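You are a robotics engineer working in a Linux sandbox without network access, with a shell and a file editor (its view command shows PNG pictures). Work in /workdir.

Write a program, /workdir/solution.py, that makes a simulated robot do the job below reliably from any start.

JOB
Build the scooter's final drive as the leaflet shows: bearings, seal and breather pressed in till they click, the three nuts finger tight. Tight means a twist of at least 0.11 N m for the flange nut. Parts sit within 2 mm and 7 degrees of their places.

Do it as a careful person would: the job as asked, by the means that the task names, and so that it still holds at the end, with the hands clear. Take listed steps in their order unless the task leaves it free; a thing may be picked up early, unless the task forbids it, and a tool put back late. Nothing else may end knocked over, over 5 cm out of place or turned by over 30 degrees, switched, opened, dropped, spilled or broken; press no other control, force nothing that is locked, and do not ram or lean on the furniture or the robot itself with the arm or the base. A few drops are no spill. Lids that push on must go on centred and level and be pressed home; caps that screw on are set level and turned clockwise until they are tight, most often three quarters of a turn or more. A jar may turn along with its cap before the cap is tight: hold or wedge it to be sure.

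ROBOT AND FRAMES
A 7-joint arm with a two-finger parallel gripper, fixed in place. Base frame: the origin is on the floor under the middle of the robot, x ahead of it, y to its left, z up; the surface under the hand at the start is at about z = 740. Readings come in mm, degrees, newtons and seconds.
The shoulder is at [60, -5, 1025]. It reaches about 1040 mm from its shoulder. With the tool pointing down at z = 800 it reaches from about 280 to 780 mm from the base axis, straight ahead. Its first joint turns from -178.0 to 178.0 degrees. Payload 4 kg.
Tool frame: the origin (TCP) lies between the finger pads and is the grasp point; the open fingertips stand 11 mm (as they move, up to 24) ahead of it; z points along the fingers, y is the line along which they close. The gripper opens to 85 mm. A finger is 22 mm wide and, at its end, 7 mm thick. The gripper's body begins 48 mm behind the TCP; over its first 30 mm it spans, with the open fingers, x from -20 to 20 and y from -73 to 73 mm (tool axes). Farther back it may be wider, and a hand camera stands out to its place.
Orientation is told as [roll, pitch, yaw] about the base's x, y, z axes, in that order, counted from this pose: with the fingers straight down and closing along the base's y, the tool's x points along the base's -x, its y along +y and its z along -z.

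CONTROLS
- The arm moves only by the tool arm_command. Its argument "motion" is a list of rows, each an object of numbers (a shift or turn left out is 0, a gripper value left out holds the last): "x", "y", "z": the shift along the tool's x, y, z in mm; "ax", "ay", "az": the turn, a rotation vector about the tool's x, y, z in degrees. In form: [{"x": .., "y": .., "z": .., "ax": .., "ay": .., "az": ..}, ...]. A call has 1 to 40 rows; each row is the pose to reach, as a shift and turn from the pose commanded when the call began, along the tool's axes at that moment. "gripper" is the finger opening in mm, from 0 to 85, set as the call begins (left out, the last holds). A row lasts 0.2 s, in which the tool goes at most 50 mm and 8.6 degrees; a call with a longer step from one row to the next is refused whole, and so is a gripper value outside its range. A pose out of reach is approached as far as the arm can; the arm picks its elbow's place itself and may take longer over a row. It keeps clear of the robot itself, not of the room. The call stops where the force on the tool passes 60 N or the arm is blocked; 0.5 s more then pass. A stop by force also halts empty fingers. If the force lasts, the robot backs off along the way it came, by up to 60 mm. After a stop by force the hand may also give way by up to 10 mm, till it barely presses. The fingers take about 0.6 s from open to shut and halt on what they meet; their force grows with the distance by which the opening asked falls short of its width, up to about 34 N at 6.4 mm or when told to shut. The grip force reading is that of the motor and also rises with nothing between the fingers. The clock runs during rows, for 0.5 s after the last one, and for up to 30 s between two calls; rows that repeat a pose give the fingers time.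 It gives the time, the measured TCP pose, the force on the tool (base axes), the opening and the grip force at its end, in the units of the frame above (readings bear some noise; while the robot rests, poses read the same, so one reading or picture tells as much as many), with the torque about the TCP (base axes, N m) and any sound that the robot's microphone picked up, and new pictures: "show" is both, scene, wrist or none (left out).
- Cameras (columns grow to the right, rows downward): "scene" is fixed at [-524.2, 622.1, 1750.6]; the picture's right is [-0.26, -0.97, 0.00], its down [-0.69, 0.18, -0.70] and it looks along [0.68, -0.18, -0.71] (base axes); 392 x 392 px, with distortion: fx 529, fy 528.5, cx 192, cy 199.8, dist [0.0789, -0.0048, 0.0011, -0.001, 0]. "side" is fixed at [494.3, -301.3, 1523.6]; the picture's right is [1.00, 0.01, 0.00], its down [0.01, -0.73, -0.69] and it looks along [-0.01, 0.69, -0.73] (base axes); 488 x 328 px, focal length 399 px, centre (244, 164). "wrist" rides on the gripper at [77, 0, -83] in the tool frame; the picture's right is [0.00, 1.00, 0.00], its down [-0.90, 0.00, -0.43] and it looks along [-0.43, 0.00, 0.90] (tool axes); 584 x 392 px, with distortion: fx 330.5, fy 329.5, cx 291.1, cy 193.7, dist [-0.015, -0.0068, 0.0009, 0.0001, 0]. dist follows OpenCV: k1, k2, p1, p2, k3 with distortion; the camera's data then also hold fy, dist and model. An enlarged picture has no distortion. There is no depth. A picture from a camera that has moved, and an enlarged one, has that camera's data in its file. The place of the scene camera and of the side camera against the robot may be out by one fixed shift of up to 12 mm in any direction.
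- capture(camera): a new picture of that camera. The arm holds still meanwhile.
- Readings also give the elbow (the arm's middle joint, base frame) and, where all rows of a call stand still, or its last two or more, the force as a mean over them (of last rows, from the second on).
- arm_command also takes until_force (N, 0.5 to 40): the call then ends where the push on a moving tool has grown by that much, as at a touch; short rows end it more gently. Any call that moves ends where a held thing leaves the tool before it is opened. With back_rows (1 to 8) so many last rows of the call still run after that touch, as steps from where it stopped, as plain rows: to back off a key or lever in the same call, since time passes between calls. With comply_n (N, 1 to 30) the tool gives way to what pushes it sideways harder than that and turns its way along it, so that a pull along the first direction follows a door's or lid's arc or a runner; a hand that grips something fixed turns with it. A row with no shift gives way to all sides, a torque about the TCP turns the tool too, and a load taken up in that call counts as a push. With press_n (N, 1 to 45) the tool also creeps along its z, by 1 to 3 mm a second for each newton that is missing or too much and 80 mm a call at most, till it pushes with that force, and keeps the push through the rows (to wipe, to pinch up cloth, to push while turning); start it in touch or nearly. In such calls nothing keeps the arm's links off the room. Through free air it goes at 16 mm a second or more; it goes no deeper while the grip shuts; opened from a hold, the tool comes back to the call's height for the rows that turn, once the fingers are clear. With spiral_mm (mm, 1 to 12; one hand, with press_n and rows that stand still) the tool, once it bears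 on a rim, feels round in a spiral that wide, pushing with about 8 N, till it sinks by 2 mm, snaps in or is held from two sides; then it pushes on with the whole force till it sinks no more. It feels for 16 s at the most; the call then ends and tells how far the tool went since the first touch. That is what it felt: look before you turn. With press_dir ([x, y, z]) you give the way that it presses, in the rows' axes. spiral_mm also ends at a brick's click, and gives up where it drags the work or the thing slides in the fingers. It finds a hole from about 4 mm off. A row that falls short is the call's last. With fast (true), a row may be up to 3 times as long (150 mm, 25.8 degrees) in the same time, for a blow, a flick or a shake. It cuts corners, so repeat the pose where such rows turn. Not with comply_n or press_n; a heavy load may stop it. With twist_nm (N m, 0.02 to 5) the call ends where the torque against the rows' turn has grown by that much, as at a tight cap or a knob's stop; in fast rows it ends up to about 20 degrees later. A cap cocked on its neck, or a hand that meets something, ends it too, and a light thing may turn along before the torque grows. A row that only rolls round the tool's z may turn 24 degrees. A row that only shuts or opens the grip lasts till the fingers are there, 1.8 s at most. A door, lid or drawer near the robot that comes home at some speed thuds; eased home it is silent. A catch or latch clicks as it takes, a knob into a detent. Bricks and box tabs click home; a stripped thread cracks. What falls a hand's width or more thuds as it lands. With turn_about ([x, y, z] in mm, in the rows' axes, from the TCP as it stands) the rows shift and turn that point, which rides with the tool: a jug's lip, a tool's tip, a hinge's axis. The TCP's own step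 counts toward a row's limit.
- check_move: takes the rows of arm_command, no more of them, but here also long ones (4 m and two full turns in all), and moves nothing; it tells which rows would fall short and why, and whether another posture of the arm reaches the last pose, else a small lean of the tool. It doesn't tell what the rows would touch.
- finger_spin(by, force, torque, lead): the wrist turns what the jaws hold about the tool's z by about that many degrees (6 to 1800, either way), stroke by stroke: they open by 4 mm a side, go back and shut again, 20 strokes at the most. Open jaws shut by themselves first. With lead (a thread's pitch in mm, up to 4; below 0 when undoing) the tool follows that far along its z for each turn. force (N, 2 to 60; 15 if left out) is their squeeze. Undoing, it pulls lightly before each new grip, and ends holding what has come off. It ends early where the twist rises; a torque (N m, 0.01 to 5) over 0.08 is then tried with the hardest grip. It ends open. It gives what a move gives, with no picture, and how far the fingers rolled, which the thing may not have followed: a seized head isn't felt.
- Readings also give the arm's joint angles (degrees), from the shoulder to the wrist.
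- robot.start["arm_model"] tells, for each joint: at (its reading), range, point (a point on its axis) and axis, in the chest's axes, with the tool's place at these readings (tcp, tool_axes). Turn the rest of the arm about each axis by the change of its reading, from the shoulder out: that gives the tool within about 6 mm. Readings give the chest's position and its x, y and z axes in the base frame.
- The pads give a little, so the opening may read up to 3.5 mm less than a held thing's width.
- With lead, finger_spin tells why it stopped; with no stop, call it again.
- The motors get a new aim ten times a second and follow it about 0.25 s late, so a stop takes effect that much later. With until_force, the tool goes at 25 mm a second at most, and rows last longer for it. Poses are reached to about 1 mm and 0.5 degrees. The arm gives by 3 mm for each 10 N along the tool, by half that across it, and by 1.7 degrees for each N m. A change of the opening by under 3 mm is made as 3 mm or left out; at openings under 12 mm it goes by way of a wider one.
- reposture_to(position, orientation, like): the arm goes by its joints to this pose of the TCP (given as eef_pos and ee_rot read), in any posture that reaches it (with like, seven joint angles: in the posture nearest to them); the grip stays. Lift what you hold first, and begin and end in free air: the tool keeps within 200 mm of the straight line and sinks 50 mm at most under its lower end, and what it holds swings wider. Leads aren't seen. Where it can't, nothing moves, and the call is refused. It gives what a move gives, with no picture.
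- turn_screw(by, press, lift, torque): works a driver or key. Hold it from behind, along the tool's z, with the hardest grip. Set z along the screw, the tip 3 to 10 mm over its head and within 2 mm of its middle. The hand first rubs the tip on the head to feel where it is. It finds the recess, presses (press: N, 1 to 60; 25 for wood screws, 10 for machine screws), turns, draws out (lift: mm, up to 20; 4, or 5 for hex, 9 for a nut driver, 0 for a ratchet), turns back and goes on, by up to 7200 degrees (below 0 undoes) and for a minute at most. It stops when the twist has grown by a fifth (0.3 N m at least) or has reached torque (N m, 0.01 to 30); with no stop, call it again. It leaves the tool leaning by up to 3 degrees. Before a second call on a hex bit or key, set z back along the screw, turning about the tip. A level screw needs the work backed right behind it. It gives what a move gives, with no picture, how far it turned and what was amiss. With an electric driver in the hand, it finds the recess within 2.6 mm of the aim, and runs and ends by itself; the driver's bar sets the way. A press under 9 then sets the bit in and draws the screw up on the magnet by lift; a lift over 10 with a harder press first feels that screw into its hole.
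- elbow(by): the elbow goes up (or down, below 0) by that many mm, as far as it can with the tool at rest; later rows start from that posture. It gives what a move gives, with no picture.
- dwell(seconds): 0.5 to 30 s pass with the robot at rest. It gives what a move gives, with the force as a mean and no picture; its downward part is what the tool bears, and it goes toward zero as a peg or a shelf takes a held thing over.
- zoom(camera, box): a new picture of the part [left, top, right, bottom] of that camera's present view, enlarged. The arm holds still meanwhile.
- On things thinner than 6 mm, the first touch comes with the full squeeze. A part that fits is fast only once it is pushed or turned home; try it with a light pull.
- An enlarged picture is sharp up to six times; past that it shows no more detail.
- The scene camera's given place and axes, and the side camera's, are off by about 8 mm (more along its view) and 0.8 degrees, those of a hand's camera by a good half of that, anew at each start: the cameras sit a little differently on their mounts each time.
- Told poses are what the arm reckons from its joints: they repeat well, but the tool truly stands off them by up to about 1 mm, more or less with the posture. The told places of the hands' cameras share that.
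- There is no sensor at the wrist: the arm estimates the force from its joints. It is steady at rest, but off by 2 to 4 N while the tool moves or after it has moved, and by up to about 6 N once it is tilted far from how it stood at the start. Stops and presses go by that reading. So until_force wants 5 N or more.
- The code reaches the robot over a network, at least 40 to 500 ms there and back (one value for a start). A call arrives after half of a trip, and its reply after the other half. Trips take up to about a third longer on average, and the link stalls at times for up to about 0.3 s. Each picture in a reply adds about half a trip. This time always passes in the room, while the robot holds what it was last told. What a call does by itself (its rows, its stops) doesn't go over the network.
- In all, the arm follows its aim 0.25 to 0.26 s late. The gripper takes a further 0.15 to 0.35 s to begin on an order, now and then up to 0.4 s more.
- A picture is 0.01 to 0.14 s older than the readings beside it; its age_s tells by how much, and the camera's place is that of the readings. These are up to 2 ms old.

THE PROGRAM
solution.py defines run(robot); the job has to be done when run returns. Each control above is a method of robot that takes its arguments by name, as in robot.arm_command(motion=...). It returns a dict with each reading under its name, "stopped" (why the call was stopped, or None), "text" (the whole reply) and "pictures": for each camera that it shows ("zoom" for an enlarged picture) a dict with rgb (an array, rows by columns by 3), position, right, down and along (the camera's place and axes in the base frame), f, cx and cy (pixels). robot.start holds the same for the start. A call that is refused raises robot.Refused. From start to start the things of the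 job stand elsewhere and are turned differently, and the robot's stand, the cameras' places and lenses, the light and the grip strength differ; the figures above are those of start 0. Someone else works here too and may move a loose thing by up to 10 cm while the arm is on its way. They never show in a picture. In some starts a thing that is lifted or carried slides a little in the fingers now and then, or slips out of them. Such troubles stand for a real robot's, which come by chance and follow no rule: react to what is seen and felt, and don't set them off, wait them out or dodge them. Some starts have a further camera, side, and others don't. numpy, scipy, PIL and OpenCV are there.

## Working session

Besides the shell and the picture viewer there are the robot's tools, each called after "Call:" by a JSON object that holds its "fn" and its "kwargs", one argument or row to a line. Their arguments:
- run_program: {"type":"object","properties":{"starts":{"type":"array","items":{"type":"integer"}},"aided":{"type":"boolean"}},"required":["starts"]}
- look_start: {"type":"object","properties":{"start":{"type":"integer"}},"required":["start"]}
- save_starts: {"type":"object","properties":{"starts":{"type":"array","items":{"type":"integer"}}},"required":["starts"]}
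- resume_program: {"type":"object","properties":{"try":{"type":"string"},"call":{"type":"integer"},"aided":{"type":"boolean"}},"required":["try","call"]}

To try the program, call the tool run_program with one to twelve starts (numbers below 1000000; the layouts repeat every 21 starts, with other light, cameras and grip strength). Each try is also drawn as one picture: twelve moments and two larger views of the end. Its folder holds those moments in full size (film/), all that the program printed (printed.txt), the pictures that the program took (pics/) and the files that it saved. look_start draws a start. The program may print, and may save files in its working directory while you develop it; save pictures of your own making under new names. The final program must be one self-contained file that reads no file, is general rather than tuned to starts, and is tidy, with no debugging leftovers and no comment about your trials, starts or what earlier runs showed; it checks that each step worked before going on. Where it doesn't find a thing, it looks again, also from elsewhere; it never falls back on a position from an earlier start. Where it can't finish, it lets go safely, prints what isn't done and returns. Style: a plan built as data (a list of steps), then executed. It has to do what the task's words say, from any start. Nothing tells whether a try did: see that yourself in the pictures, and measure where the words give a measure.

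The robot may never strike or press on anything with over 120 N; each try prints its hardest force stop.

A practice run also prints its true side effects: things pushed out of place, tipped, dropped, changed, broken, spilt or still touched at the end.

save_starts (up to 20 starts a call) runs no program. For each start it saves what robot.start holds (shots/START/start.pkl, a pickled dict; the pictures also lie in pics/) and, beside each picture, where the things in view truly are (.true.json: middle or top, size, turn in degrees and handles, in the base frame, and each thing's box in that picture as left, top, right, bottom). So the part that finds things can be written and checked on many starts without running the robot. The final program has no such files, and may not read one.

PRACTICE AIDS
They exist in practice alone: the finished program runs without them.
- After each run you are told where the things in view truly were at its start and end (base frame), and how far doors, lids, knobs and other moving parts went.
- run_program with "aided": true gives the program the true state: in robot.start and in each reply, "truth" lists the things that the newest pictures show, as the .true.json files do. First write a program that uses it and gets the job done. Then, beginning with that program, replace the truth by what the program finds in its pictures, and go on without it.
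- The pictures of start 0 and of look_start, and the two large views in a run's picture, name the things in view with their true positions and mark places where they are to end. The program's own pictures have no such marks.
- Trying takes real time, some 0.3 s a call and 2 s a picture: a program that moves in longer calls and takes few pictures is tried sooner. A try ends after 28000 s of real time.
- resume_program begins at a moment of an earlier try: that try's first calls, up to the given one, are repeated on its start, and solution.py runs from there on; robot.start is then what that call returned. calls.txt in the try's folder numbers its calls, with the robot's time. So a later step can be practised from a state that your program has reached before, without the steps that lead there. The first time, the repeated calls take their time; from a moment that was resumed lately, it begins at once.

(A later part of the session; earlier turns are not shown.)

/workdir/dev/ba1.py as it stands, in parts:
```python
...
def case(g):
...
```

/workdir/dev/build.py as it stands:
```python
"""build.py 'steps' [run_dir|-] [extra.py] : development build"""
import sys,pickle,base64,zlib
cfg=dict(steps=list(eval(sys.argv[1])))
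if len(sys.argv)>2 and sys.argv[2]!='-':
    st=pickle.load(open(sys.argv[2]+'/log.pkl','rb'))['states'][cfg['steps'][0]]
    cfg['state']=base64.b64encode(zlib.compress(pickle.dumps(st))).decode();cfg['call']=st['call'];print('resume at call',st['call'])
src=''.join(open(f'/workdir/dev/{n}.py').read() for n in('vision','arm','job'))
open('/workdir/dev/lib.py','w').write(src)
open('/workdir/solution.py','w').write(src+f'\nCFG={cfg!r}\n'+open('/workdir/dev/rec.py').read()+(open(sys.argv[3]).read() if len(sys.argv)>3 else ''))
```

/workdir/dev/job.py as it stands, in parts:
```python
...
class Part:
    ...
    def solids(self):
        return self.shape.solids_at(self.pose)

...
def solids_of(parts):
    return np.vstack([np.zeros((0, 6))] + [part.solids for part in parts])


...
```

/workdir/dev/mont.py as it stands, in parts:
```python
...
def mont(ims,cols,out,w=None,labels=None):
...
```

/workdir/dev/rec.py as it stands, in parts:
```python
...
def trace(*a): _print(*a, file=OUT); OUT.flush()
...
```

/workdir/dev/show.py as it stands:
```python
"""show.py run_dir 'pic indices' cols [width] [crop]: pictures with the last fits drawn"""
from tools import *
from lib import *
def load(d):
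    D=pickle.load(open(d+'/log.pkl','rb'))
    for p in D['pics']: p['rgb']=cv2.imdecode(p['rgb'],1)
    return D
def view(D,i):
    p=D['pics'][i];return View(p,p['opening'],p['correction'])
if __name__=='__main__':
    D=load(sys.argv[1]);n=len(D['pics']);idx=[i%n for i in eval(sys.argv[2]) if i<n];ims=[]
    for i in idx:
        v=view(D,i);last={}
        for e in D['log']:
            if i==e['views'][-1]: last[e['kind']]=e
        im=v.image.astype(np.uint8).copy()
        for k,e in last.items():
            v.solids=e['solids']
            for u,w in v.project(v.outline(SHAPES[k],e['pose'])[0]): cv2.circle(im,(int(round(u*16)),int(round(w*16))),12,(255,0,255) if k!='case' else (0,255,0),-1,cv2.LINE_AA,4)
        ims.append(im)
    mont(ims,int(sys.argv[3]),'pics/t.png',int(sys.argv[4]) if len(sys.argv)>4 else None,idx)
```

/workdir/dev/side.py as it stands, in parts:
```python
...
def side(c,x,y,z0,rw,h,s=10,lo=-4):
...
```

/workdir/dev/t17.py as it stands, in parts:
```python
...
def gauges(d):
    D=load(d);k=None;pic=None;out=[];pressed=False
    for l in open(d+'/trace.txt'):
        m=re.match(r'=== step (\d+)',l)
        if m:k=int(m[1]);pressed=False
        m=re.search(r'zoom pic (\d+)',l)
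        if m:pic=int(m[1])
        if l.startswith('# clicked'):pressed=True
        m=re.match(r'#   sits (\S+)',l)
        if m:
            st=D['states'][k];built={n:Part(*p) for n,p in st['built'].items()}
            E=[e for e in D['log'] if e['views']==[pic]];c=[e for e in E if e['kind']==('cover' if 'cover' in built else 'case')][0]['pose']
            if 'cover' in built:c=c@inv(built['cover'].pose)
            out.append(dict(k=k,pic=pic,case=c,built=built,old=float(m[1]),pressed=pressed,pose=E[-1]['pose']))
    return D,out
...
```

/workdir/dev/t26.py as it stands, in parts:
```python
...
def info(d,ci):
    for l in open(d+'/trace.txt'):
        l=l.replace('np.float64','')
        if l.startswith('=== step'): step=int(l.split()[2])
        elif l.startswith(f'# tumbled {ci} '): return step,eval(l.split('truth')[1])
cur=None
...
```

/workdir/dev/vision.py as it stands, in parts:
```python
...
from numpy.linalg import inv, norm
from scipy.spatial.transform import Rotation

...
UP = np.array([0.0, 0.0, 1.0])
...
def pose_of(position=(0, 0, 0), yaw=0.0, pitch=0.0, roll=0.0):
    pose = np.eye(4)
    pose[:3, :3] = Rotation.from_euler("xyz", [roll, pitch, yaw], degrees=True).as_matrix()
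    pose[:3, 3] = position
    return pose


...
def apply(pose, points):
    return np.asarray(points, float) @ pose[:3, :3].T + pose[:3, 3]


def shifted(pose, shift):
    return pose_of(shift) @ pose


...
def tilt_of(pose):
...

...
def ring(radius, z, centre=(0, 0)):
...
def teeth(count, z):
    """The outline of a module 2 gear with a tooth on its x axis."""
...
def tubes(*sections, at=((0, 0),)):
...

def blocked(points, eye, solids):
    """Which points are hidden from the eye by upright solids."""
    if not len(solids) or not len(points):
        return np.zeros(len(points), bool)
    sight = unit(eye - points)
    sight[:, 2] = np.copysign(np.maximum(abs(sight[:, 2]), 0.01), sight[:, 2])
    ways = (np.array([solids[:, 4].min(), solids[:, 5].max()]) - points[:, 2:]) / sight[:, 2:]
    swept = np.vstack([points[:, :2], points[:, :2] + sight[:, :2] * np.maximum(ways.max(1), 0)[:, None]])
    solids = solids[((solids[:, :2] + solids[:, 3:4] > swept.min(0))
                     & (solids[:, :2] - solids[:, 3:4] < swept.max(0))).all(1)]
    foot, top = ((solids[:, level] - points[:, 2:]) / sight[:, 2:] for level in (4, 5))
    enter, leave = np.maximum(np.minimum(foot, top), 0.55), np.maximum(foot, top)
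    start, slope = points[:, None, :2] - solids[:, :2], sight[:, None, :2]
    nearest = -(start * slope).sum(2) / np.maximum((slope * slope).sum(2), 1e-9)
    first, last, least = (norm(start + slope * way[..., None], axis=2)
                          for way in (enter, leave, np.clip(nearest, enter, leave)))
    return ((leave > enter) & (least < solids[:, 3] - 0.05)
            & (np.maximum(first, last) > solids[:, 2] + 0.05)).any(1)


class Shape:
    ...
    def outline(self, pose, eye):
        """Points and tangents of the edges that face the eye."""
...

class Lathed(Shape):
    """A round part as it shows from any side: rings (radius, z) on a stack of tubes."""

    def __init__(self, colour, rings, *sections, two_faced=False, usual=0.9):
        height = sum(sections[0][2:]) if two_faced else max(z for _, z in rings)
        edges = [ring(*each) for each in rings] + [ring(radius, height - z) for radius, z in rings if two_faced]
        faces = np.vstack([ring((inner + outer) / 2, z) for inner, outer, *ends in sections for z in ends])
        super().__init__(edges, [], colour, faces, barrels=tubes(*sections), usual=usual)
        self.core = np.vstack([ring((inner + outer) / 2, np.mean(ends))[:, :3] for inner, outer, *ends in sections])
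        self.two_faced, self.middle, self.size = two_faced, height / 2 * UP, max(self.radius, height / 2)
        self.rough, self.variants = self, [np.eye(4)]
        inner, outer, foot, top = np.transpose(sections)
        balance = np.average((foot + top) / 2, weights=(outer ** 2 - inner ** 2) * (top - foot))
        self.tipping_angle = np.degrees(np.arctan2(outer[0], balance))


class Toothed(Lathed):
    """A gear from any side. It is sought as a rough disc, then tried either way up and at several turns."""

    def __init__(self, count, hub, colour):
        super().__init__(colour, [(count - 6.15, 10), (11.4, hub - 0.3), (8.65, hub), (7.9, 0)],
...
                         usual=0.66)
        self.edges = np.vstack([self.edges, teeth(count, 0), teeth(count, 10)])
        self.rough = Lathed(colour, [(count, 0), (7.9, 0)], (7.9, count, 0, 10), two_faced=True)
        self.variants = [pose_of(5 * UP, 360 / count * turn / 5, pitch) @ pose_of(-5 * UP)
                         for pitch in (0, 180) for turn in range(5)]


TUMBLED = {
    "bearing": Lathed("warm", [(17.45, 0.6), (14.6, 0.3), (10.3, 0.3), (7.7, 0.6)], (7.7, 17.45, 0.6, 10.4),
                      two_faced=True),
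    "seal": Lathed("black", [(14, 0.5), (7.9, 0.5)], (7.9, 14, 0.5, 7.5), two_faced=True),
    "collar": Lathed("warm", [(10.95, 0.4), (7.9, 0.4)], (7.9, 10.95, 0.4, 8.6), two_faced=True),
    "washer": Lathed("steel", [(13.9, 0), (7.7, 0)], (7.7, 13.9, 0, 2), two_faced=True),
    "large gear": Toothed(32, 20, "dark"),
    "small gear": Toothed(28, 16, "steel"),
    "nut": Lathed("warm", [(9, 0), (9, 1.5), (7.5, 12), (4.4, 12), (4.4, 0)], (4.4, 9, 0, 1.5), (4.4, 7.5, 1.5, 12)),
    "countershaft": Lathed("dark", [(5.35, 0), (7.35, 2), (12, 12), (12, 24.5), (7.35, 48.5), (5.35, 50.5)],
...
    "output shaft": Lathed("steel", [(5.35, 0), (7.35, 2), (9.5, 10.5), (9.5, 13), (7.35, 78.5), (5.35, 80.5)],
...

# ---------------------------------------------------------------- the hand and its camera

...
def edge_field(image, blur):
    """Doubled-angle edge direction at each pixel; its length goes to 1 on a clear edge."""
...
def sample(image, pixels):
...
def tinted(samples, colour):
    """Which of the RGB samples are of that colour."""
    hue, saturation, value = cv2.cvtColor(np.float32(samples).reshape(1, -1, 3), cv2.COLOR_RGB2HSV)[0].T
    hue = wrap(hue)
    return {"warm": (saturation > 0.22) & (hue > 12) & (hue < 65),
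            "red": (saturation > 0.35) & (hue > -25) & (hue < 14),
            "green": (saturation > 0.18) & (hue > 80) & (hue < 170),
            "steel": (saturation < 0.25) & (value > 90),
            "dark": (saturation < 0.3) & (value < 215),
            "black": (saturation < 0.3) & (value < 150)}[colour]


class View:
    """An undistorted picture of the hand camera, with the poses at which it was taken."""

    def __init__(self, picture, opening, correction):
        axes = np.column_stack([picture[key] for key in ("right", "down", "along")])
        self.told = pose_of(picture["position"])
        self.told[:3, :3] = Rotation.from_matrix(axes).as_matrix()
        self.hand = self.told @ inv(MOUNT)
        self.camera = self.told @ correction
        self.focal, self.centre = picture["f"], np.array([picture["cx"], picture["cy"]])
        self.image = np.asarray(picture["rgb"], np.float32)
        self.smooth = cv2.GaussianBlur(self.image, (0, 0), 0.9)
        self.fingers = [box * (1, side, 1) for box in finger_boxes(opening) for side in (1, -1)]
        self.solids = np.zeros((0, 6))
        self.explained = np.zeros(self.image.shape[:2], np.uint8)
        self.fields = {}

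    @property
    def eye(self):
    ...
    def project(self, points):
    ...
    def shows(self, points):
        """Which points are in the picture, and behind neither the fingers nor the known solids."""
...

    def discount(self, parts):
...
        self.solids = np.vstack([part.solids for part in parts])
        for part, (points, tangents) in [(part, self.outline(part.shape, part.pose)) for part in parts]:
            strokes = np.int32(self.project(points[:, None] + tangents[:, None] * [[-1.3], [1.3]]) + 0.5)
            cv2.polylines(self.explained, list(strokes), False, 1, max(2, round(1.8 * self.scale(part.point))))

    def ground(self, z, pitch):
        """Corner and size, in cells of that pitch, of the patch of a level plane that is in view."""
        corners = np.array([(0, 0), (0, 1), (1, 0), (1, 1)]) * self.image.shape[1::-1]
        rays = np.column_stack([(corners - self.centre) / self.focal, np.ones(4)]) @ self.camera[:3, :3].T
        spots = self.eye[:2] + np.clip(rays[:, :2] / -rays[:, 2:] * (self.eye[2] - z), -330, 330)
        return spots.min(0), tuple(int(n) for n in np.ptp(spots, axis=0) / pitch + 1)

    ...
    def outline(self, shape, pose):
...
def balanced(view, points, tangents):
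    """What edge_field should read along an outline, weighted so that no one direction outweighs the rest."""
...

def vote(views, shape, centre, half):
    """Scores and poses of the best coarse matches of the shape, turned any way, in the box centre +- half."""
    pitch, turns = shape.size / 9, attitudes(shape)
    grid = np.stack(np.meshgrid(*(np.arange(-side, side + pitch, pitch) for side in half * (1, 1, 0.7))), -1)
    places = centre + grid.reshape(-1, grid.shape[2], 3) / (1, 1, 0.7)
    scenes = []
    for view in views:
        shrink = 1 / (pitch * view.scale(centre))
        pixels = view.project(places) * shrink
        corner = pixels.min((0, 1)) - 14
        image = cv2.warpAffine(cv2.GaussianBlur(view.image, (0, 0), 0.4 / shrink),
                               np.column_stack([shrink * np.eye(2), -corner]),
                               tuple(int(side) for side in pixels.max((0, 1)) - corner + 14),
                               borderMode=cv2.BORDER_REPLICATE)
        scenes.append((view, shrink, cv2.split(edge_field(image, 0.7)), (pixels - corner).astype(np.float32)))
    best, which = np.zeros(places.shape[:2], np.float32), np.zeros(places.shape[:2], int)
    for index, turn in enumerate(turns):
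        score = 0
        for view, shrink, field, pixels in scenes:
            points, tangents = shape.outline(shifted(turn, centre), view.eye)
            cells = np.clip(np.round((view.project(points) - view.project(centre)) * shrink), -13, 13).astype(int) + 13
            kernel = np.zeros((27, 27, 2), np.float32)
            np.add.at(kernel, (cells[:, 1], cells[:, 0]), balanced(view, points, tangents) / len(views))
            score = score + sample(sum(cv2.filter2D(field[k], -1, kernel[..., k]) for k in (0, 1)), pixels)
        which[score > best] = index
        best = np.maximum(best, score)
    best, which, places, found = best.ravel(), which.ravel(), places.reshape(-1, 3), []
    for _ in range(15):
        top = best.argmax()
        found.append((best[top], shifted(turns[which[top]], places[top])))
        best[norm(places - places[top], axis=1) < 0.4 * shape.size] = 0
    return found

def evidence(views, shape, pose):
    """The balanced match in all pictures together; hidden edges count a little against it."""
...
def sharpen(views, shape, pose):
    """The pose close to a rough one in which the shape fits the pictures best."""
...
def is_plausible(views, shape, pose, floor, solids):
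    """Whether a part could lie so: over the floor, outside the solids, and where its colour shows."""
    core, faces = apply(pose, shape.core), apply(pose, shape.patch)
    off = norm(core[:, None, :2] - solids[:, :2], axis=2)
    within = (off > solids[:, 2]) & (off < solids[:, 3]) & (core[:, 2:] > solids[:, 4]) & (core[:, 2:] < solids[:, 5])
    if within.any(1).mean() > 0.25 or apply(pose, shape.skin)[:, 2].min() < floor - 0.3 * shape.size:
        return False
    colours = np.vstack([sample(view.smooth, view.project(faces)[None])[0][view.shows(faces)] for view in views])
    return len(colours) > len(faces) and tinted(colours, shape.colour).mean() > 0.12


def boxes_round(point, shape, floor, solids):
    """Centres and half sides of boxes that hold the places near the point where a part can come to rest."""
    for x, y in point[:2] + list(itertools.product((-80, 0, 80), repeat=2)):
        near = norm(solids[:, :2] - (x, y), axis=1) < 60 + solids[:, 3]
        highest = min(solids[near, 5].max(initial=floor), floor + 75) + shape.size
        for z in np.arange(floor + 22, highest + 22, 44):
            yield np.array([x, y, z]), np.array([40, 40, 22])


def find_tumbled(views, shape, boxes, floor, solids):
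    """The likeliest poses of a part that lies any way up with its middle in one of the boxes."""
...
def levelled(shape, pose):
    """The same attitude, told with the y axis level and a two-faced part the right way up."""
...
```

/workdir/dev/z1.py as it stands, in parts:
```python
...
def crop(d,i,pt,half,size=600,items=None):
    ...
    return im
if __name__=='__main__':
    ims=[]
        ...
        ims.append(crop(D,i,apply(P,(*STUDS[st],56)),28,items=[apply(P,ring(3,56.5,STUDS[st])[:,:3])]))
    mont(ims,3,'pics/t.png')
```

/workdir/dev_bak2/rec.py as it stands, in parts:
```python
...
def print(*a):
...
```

```bash
cd /workdir; cat > dev/t27.py <<'E'
from z1 import *
import re
def info(d,ci):
    for l in open(d+'/trace.txt'):
        l=l.replace('np.float64','')
        if l.startswith('=== step'): step=int(l.split()[2])
        elif l.startswith(f'# tumbled {ci} '): return step,eval(l.split('truth')[1])
if __name__=='__main__':
    ims=[]
    for a in sys.argv[1:]:
        s,ci=a.split(':');d=f'runs/023_start{s}';D=load(d);D['log']=[];C=D['cases'][int(ci)];step,tr=info(d,ci);print(a,C['kind'],tr)
        sh=TUMBLED[C['kind']];c=C['boxes'][len(C['boxes'])//2][0];t=min(tr,key=lambda t:norm(t[0]-c))
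        ims+=[crop(D,i,t[0],sh.size*1.5+5,250) for i in C['views'][1:4]]
    mont(ims,6,'pics/t.png')
E
python3 dev/t27.py 12:0 13:0 14:0 16:0 17:0 15:0 14:7 15:6 16:7 17:7
```

```text
12:0 countershaft [([572.0, 210.0, 756.0], 79)]
13:0 countershaft [([507.0, 354.0, 775.0], 78)]
14:0 countershaft [([426.0, 387.0, 788.0], 19)]
16:0 countershaft [([528.0, 336.0, 756.0], 72)]
17:0 countershaft [([600.0, -16.0, 771.0], 90)]
15:0 countershaft [([417.0, 268.0, 753.0], 104)]
14:7 output shaft [([591.0, 217.0, 753.0], 92)]
15:6 output shaft [([516.0, 365.0, 759.0], 88)]
16:7 output shaft [([647.0, 252.0, 753.0], 92)]
17:7 output shaft [([570.0, -136.0, 756.0], 98)]
```

View /workdir/pics/t.png

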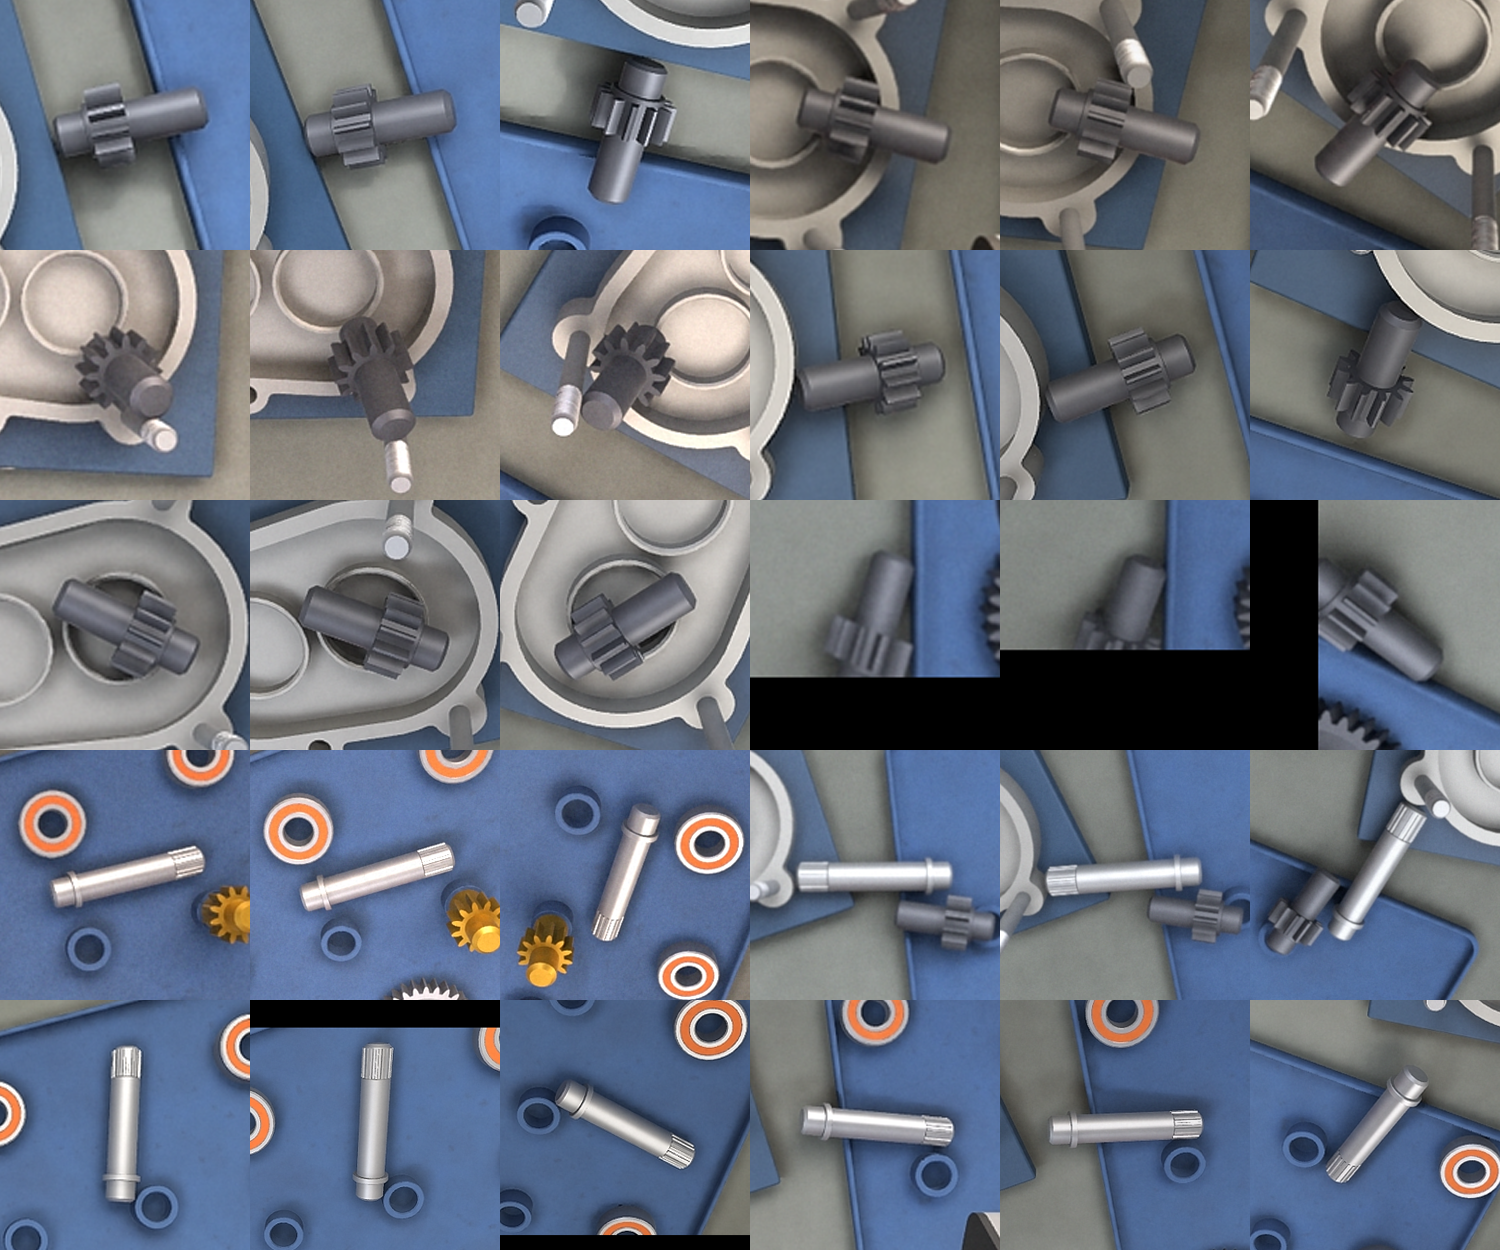

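```bash
cd /workdir; cat > dev/t28.py <<'E'
"""build a compact set of shaft cases with true poses"""
from t27 import *
import time
def setup(D,d,ci):
    step,tr=info(d,ci);C=D['cases'][ci];st=D['states'][step];case=st['d']['case'] if 1 else None
    loose=[(a,b) for a,b in st['loose'] if (norm(C['solids'][:,:2]-b[:2,3],axis=1)<3).any() or a in('gasket',)]
    parts=[Part(*p) for p in [('case',case)]+[(a,case@b) for a,b in st['built'].values()]+loose]
    V=[view(D,i) for i in C['views']]
    for v in V:v.discount(parts)
    return C,V,parts,tr
if __name__=='__main__':
  cur=None;out=[]
  for a in sys.argv[1:]:
    s,ci=a.split(':');d=f'runs/023_start{s}';ci=int(ci)
    if d!=cur: D=load(d);cur=d
    C,V,parts,tr=setup(D,d,ci);sh=TUMBLED[C['kind']];c=C['boxes'][len(C['boxes'])//2][0];t=min(tr,key=lambda t:norm(t[0]-c))
    c=[pose_of(t[0],y,t[1])@pose_of(-sh.middle) for y in range(0,360,4)]
    c.sort(key=lambda P:-evidence(V,sh,P));P=max((sharpen(V,sh,P) for P in c[:3]),key=lambda P:evidence(V,sh,P))
    box=min(C['boxes'],key=lambda b:norm(b[0]-t[0]));G=vote(V,sh,*box)
    near=[(round(float(q),2),round(norm(apply(Q,sh.middle)-t[0])),round(np.degrees(np.arccos(Q[:3,2]@P[:3,2]))),bool(is_plausible(V,sh,Q,C['floor'],C['solids']))) for q,Q in G]
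    print(a,C['kind'],t,'ev %.2f'%evidence(V,sh,P),(apply(P,sh.middle)-t[0]).round(1),round(tilt_of(P)),is_plausible(V,sh,P,C['floor'],C['solids']),near[:5],flush=True)
    out.append((a,P))
  pickle.dump(out,open('dev/t28.pkl','wb'))
E
python3 dev/t28.py 12:0 12:7 12:20 12:21 12:23 13:0 13:22 14:0 14:7 14:26 15:1 15:5 15:6 15:14 16:0 16:7 16:34 17:0 17:7 17:11 17:13 17:15
```

```text
12:0 countershaft ([572.0, 210.0, 756.0], 79) ev 0.43 [ 1.7 -0.5  1.1] 78 True [(0.2, 17, 31, False), (0.2, 10, 31, True), (0.18, 86, 102, False), (0.17, 85, 78, False), (0.17, 26, 31, True)]
12:7 output shaft ([587.0, 178.0, 756.0], 84) ev 0.58 [1.4 0.2 1.5] 85 True [(0.23, 8, 6, True), (0.21, 36, 85, False), (0.21, 37, 50, True), (0.2, 44, 46, False), (0.2, 42, 54, True)]
12:20 input shaft ([662.0, 193.0, 757.0], 75) ev 0.52 [ 0.9 -0.4  2.5] 76 True [(0.32, 5, 14, True), (0.31, 24, 58, False), (0.26, 8, 14, True), (0.24, 31, 135, False), (0.23, 15, 58, False)]
12:21 input shaft ([689.0, 180.0, 769.0], 0) ev 0.27 [0.8 0.5 1.9] 0 True [(0.66, 1, 0, True), (0.53, 10, 18, True), (0.52, 12, 18, False), (0.47, 11, 18, True), (0.46, 11, 18, True)]
12:23 input shaft ([691.0, 180.0, 769.0], 0) ev 0.29 [0.6 0.1 2.1] 0 True [(0.64, 4, 0, True), (0.54, 9, 18, True), (0.54, 9, 18, True), (0.46, 20, 180, False), (0.46, 11, 18, True)]
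13:0 countershaft ([507.0, 354.0, 775.0], 78) ev 0.40 [-0.7  0.4 -0.3] 79 True [(0.29, 88, 101, False), (0.25, 52, 101, False), (0.25, 86, 110, False), (0.25, 83, 77, True), (0.24, 90, 77, False)]
13:22 output shaft ([566.0, 292.0, 784.0], 0) ev 0.76 [-0.5  0.1  0. ] 0 True [(0.43, 1, 180, True), (0.28, 16, 162, True), (0.25, 58, 0, False), (0.22, 18, 180, False), (0.21, 16, 162, True)]
14:0 countershaft ([426.0, 387.0, 788.0], 19) ev 0.25 [-0.  -0.   0.2] 18 True [(0.23, 5, 10, True), (0.23, 30, 35, True), (0.2, 30, 145, True), (0.19, 21, 18, False), (0.19, 26, 26, True)]
14:7 output shaft ([591.0, 217.0, 753.0], 92) ev 0.59 [-0.6 -0.8  0.2] 92 True [(0.3, 7, 164, True), (0.27, 23, 38, True), (0.26, 49, 92, False), (0.25, 50, 92, False), (0.23, 38, 85, False)]
14:26 input shaft ([597.0, 166.0, 770.0], 0) ev 0.31 [-0.3 -0.   0.3] 0 True [(0.7, 3, 0, True), (0.55, 8, 18, True), (0.54, 10, 0, True), (0.51, 11, 162, True), (0.49, 30, 180, False)]
15:1 countershaft ([417.0, 268.0, 753.0], 104) ev 0.52 [-2.  -0.3  0.4] 104 True [(0.47, 69, 79, False), (0.39, 66, 87, False), (0.36, 26, 76, False), (0.32, 20, 118, False), (0.32, 59, 148, True)]
15:5 countershaft ([559.0, 287.0, 757.0], 106) ev 0.44 [-1.7  0.7  0.1] 107 True [(0.31, 45, 73, False), (0.31, 32, 92, False), (0.3, 41, 119, False), (0.29, 24, 107, False), (0.28, 44, 107, False)]
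15:6 output shaft ([516.0, 365.0, 759.0], 88) ev 0.56 [-1.   0.2 -0.5] 89 True [(0.29, 43, 93, True), (0.26, 40, 93, True), (0.25, 45, 93, True), (0.23, 49, 91, False), (0.23, 34, 91, True)]
15:14 input shaft ([467.0, 110.0, 769.0], 0) ev 0.25 [-1.1  0.8  0.5] 0 True [(0.63, 3, 0, True), (0.52, 8, 162, True), (0.47, 10, 18, True), (0.44, 11, 162, True), (0.41, 9, 162, True)]
16:0 countershaft ([528.0, 336.0, 756.0], 72) ev 0.48 [-1.   1.   1.8] 72 True [(0.28, 71, 73, False), (0.27, 85, 114, False), (0.26, 83, 72, False), (0.26, 77, 86, False), (0.23, 73, 67, False)]
16:7 output shaft ([647.0, 252.0, 753.0], 92) ev 0.64 [-0.2  1.2  0.6] 92 True [(0.35, 8, 160, True), (0.28, 49, 95, False), (0.27, 28, 146, True), (0.26, 12, 23, False), (0.25, 23, 41, True)]
16:34 input shaft ([582.0, 22.0, 769.0], 0) ev 0.32 [-0.   0.7  1.3] 0 True [(0.66, 1, 0, True), (0.49, 9, 18, True), (0.48, 11, 18, True), (0.48, 11, 18, True), (0.44, 24, 180, False)]
17:0 countershaft ([600.0, -16.0, 771.0], 90) ev 0.53 [-0.5  0.2  1.9] 90 True [(0.23, 62, 79, False), (0.21, 67, 54, False), (0.2, 24, 110, False), (0.19, 33, 83, False), (0.18, 12, 138, True)]
17:7 output shaft ([570.0, -136.0, 756.0], 98) ev 0.60 [-0.3 -0.2  1.3] 98 True [(0.27, 5, 169, True), (0.26, 43, 102, True), (0.24, 42, 103, True), (0.24, 37, 82, False), (0.23, 33, 85, True)]
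17:11 output shaft ([504.0, -214.0, 757.0], 99) ev 0.60 [-0.6  0.4  1.7] 99 True [(0.32, 4, 170, True), (0.24, 33, 89, True), (0.24, 22, 135, True), (0.24, 13, 170, True), (0.24, 23, 27, True)]
17:13 input shaft ([432.0, -105.0, 754.0], 74) ev 0.26 [-1.3  0.1  0.3] 76 False [(0.32, 73, 90, False), (0.32, 80, 86, False), (0.3, 64, 113, False), (0.28, 72, 111, False), (0.28, 87, 65, False)]
17:15 input shaft ([552.0, -321.0, 769.0], 2) ev 0.31 [-0.6  0.5  2. ] 2 True [(0.71, 4, 2, True), (0.56, 8, 2, True), (0.51, 13, 161, True), (0.49, 10, 20, True), (0.49, 8, 19, True)]
```

```bash
cd /workdir; cp -r dev dev_bak5; python3 - <<'E'
s=open('dev/vision.py').read()
def rep(a,b):
    global s
    assert s.count(a)==1,a
    s=s.replace(a,b)
rep("from scipy.spatial","from scipy.ndimage import gaussian_filter\nfrom scipy.spatial")
rep('''def blocked(points, eye, solids):''','''def within(points, solids):
    """Which points are inside one of the solids."""
    off, z = norm(points[:, None, :2] - solids[:, :2], axis=2), points[:, 2:]
    return ((off >= solids[:, 2]) & (off < solids[:, 3]) & (z > solids[:, 4]) & (z < solids[:, 5])).any(1)


def blocked(points, eye, solids):''')
a=s[s.index("class Lathed(Shape):"):s.index("# ---------------------------------------------------------------- the hand and its camera")]
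rep(a,'''class Lathed(Shape):
    """A round part as it shows from any side: rings (radius, z) on a stack of tubes.

    It is sought as its rough self; each variant is a turn that the rough search can't tell."""

    def __init__(self, rings, *sections, two_faced=False, usual=0.9):
        height = sum(sections[0][2:]) if two_faced else max(z for _, z in rings)
        edges = [ring(*each) for each in rings] + [ring(radius, height - z) for radius, z in rings if two_faced]
        super().__init__(edges, [], None, edges[0], barrels=tubes(*sections), usual=usual)
        self.two_faced, self.middle, self.size = two_faced, height / 2 * UP, max(self.radius, height / 2)
        grid = np.stack(np.meshgrid(*[np.linspace(-self.size, self.size, 25)] * 3), -1).reshape(-1, 3) + self.middle
        self.body = grid[within(grid, self.solids)]
        self.body = self.body[::len(self.body) // 1000 + 1]
        self.tipping_angle = np.degrees(np.arctan2(sections[0][1], self.body[:, 2].mean()))
        self.rough, self.variants = self, [np.eye(4)]
        if self.size > 3 * sections[0][1]:
            self.variants = [pose_of(self.middle, 0, flip + pitch, roll) @ pose_of(-self.middle)
                             for flip in (0, 180) for pitch in (0, -7, 7) for roll in (0, -7, 7)]


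class Toothed(Lathed):
    """A gear from any side. It is sought as a disc, then tried either way up and at several turns."""

    def __init__(self, count, hub):
        super().__init__([(count - 6.15, 10), (11.4, hub - 0.3), (8.65, hub), (7.9, 0)],
                         (count - 6.15, count + 1.5, 0, 10), (7.9, count - 6.15, 0, 7), (7.9, 11.4, 7, hub - 0.3),
                         usual=0.66)
        self.edges = np.vstack([self.edges, teeth(count, 0), teeth(count, 10)])
        self.rough = Lathed([(count, 0), (7.9, 0)], (7.9, count, 0, 10), two_faced=True)
        self.variants = [pose_of(5 * UP, 360 / count * turn / 5, pitch) @ pose_of(-5 * UP)
                         for pitch in (0, 180) for turn in range(5)]


TUMBLED = {
    "bearing": Lathed([(17.45, 0.6), (14.6, 0.3), (10.3, 0.3), (7.7, 0.6)], (7.7, 17.45, 0.6, 10.4), two_faced=True),
    "seal": Lathed([(14, 0.5), (7.9, 0.5)], (7.9, 14, 0.5, 7.5), two_faced=True),
    "collar": Lathed([(10.95, 0.4), (7.9, 0.4)], (7.9, 10.95, 0.4, 8.6), two_faced=True),
    "washer": Lathed([(13.9, 0), (7.7, 0)], (7.7, 13.9, 0, 2), two_faced=True),
    "dowel": Lathed([(2.8, 0), (4, 1.2)], (0, 4, 1.2, 20.8), two_faced=True),
    "large gear": Toothed(32, 20),
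    "small gear": Toothed(28, 16),
    "countershaft": Lathed([(5.35, 0), (7.35, 2), (7.35, 48.5), (5.35, 50.5)],
                           (0, 7.35, 2, 12), (0, 13.7, 12, 24.5), (0, 7.35, 24.5, 48.5), usual=0.7),
    "output shaft": Lathed([(5.35, 0), (7.35, 2), (9.5, 10.5), (9.5, 13), (7.35, 78.5), (5.35, 80.5)],
                           (0, 7.35, 2, 10.5), (0, 9.5, 10.5, 13), (0, 7.35, 13, 78.5), usual=0.8),
    "input shaft": Lathed([(5.35, 0), (7.35, 2), (9.25, 10), (7.35, 48), (5.35, 50)],
                          (0, 7.35, 2, 10), (0, 9.25, 10, 22), (0, 13.7, 22, 35), (0, 7.35, 35, 48), usual=0.7),
    "nut": Lathed([(9, 0), (9, 1.5), (7.5, 12), (4.4, 12), (4.4, 0)], (4.4, 9, 0, 1.5), (4.4, 7.5, 1.5, 12)),
    "breather": Lathed([(7.5, 0), (4, 0), (7.5, 13), (5.5, 15)], (0, 7.5, 0, 13)),
}

''')
rep('''            "dark": (saturation < 0.3) & (value < 215),
''','''            "blue": (saturation > 0.3) & (hue < -120) & (hue > -165),
            "dark": (saturation < 0.3) & (value < 215),
''')
rep('''class View:''','''def colour_cells(colours):
    """Indices into a table of colours that is fine in tint and coarse in brightness."""
    red, green, blue = np.moveaxis(np.log(colours + 12), -1, 0)
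    return tuple(np.clip(axis, 0, 47).astype(int)
                 for axis in (20 * (red - green) + 16, 20 * (blue - green) + 30, 3.5 * green))


def likeness_table(own, views):
    """For each colour, from 0 to 1, how much more common it is among a part's own than in the pictures."""
    shares = []
    for colours in (own[~tinted(own, "blue")], np.vstack([view.smooth.reshape(-1, 3)[::7] for view in views])):
        counts = np.zeros((48, 48, 48), np.float32)
        np.add.at(counts, colour_cells(colours), 1 / len(colours))
        shares.append(gaussian_filter(counts, 0.8))
    return shares[0] / (shares[0] + 2 * shares[1] + 1e-5)


class View:''')
rep('''        self.fields = {}
''','''        self.likeness, self.fields = None, {}
''')
rep('''    def discount(self, parts):
        """From now on, leave out what these parts hide and the edges that they account for."""
        self.solids = np.vstack([part.solids for part in parts])
''','''    def attune(self, table, parts):
        """Prepare a search: rate the colours, and leave out what the known parts hide or account for."""
        self.likeness = table[colour_cells(self.smooth)]
        self.solids = np.vstack([part.solids for part in parts])
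''')
rep('''    def ground(self, z, pitch):''','''    def read(self, layer, points):
        """What a layer of the picture holds at those of the points that show."""
        return sample(layer, self.project(points)[None])[0][self.shows(points)]

    def ground(self, z, pitch):''')
a=s[s.index("        image = cv2.warpAffine(cv2.GaussianBlur(view.image, (0, 0), 0.4 / shrink),"):s.index("        which[score > best] = index")]
rep(a,'''        image, likeness = (cv2.warpAffine(cv2.GaussianBlur(layer, (0, 0), 0.4 / shrink),
                                          np.column_stack([shrink * np.eye(2), -corner]),
                                          tuple(int(side) for side in pixels.max((0, 1)) - corner + 14),
                                          borderMode=cv2.BORDER_REPLICATE) for layer in (view.image, view.likeness))
        layers = *cv2.split(edge_field(image, 0.7)), likeness
        scenes.append((view, shrink, layers, (pixels - corner).astype(np.float32)))
    best, which = np.zeros(places.shape[:2], np.float32), np.zeros(places.shape[:2], int)
    for index, turn in enumerate(turns):
        score = 0
        for view, shrink, layers, pixels in scenes:
            kernels = template(view, shape, shifted(turn, centre), shrink)
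            score += sample(sum(cv2.filter2D(*pair) for pair in zip(layers, [-1] * 3, kernels)), pixels) / len(views)
''')
rep('''def vote(views, shape, centre, half):''','''def template(view, shape, pose, shrink):
    """Filters that answer to the shape in a shrunk picture: two for its edges, one for its colour."""
    points, tangents = shape.outline(pose, view.eye)
    middle = view.project(apply(pose, shape.middle))
    rim, area = (tuple(np.clip(np.round((view.project(each) - middle) * shrink), -13, 13).astype(int).T[::-1] + 13)
                 for each in (points, apply(pose, shape.body)))
    edges, inside = np.zeros((27, 27, 2), np.float32), np.zeros((27, 27), np.float32)
    np.add.at(edges, rim, balanced(view, points, tangents))
    inside[area] = 1
    around = cv2.dilate(inside, np.ones((5, 5))) - inside
    return *cv2.split(edges), inside / inside.sum() - around / around.sum()


def vote(views, shape, centre, half):''')
a=s[s.index("    core, faces = apply(pose, shape.core)"):s.index("def boxes_round")]
rep(a,'''    body = apply(pose, shape.body)
    if within(body[::5], solids).mean() > 0.25 or apply(pose, shape.skin)[:, 2].min() < floor - 0.3 * shape.size:
        return False
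    likeness = np.concatenate([view.read(view.likeness, body[::5]) for view in views])
    return len(likeness) > len(body) / 5 and likeness.mean() > 0.35


''')
open('dev/vision.py','w').write(s)
E
python3 dev/build.py "range(0,19)"; cat > dev/t29.py <<'E'
"""offline: wide (+close) search with colour cue. args: run_start:case ..."""
from t27 import *
import time
def setup(D,d,ci):
    step,tr=info(d,ci);C=D['cases'][ci];st=D['states'][step];case=st['d']['case'];sh=TUMBLED[C['kind']]
    loose=[(a,b) for a,b in st['loose'] if (norm(C['solids'][:,:2]-b[:2,3],axis=1)<3).any() or a in('gasket',)]
    parts=[Part(*p) for p in [('case',case)]+[(a,case@b) for a,b in st['built'].values()]+loose]
    first=[int(m) for m in re.findall(r'zoom pic (\d+)',open(d+'/trace.txt').read().split(f'=== step {step} ')[1])]
    e=[e for e in D['log'] if e['kind']==C['kind'] and e['views'][-1]>first[0] and len(e['views'])==1][0];v=view(D,e['views'][0]);v.solids=e['solids']
    own=v.read(v.smooth,apply(e['pose'],sh.body))
    V=[view(D,i) for i in C['views']];T=likeness_table(own,V)
    for v in V:v.attune(T,parts)
    return C,V,parts,tr,T
def like(V,sh,P): return np.concatenate([v.read(v.likeness,apply(P,sh.body)) for v in V]).mean()
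def fmt(V,sh,R,tr):
    return ' '.join('%.2f/L%.2f/t%d'%(evidence(V,sh,P),like(V,sh,P),tilt_of(levelled(sh,P)))+('*' if any(norm(apply(P,sh.middle)-t[0])<5 for t in tr) else '') for P in R)
if __name__=='__main__':
  cur=None;ims=[]
  for a in sys.argv[1:]:
    d,ci=a.split(':');d='runs/'+d.replace('_','_start');ci=int(ci)
    if d!=cur: D=load(d);cur=d
    C,V,parts,tr,T=setup(D,d,ci);sh=TUMBLED[C['kind']];sc=C['floor'],solids_of(parts);t=time.time()
    R=find_tumbled(V,sh,C.get('boxes') or boxes_round(C['point'],sh,*sc),*sc)
    print(a,C['kind'],'%.0fs'%(time.time()-t),fmt(V,sh,R[:3],tr),'T',[t[1] for t in tr],flush=True)
    ims.append(cv2.cvtColor(np.uint8(V[2].likeness*255),cv2.COLOR_GRAY2RGB))
  mont(ims,4,'pics/t_%s.png'%sys.argv[1].replace(':','_'),360)
E
(python3 dev/t29.py 023_12:0 023_12:13 023_12:21 023_13:0 023_14:0 023_14:7 023_15:5 023_15:6 > /tmp/a.txt 2>&1 &  python3 dev/t29.py 023_16:0 023_16:7 023_16:26 023_16:34 023_17:0 023_17:7 023_17:11 023_17:15 > /tmp/b.txt 2>&1; wait); cat /tmp/a.txt /tmp/b.txt
```

```text
023_12:0 countershaft 42s 0.47/L0.74/t89* 0.36/L0.58/t89 0.20/L0.53/t61 T [79]
023_12:13 large gear 24s 0.12/L0.42/t89* 0.08/L0.42/t72 0.02/L0.38/t72 T [90]
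023_12:21 input shaft 32s 0.69/L0.85/t0* 0.61/L0.79/t8* 0.60/L0.77/t10 T [0]
023_13:0 countershaft 46s 0.48/L0.71/t78* 0.32/L0.60/t107 0.22/L0.39/t160 T [78]
023_14:0 countershaft 45s 0.57/L0.76/t18* 0.22/L0.66/t139 0.18/L0.75/t126 T [19]
023_14:7 output shaft 44s 0.59/L0.64/t92* 0.27/L0.54/t58 0.26/L0.57/t95 T [92]
023_15:5 countershaft 41s 0.51/L0.75/t106* 0.32/L0.66/t94 0.27/L0.57/t138 T [106]
023_15:6 output shaft 45s 0.56/L0.40/t88* 0.37/L0.40/t89 0.32/L0.41/t48 T [88]
023_16:0 countershaft 43s 0.56/L0.75/t72* 0.27/L0.60/t74 T [72]
023_16:7 output shaft 42s 0.64/L0.48/t91* 0.28/L0.39/t55 0.26/L0.42/t19 T [92]
023_16:26 large gear 21s 0.12/L0.38/t92 0.08/L0.46/t71 0.06/L0.44/t125 T [90]
023_16:34 input shaft 37s 0.76/L0.87/t0* 0.68/L0.79/t10* T [0]
023_17:0 countershaft 42s 0.62/L0.76/t89* 0.41/L0.72/t99* 0.39/L0.70/t39 T [90]
023_17:7 output shaft 43s 0.60/L0.41/t97* 0.33/L0.59/t90 0.27/L0.40/t63 T [98]
023_17:11 output shaft 45s 0.60/L0.62/t99* 0.44/L0.59/t88 0.39/L0.62/t80 T [99]
023_17:15 input shaft 28s 0.73/L0.91/t1* T [2]
```

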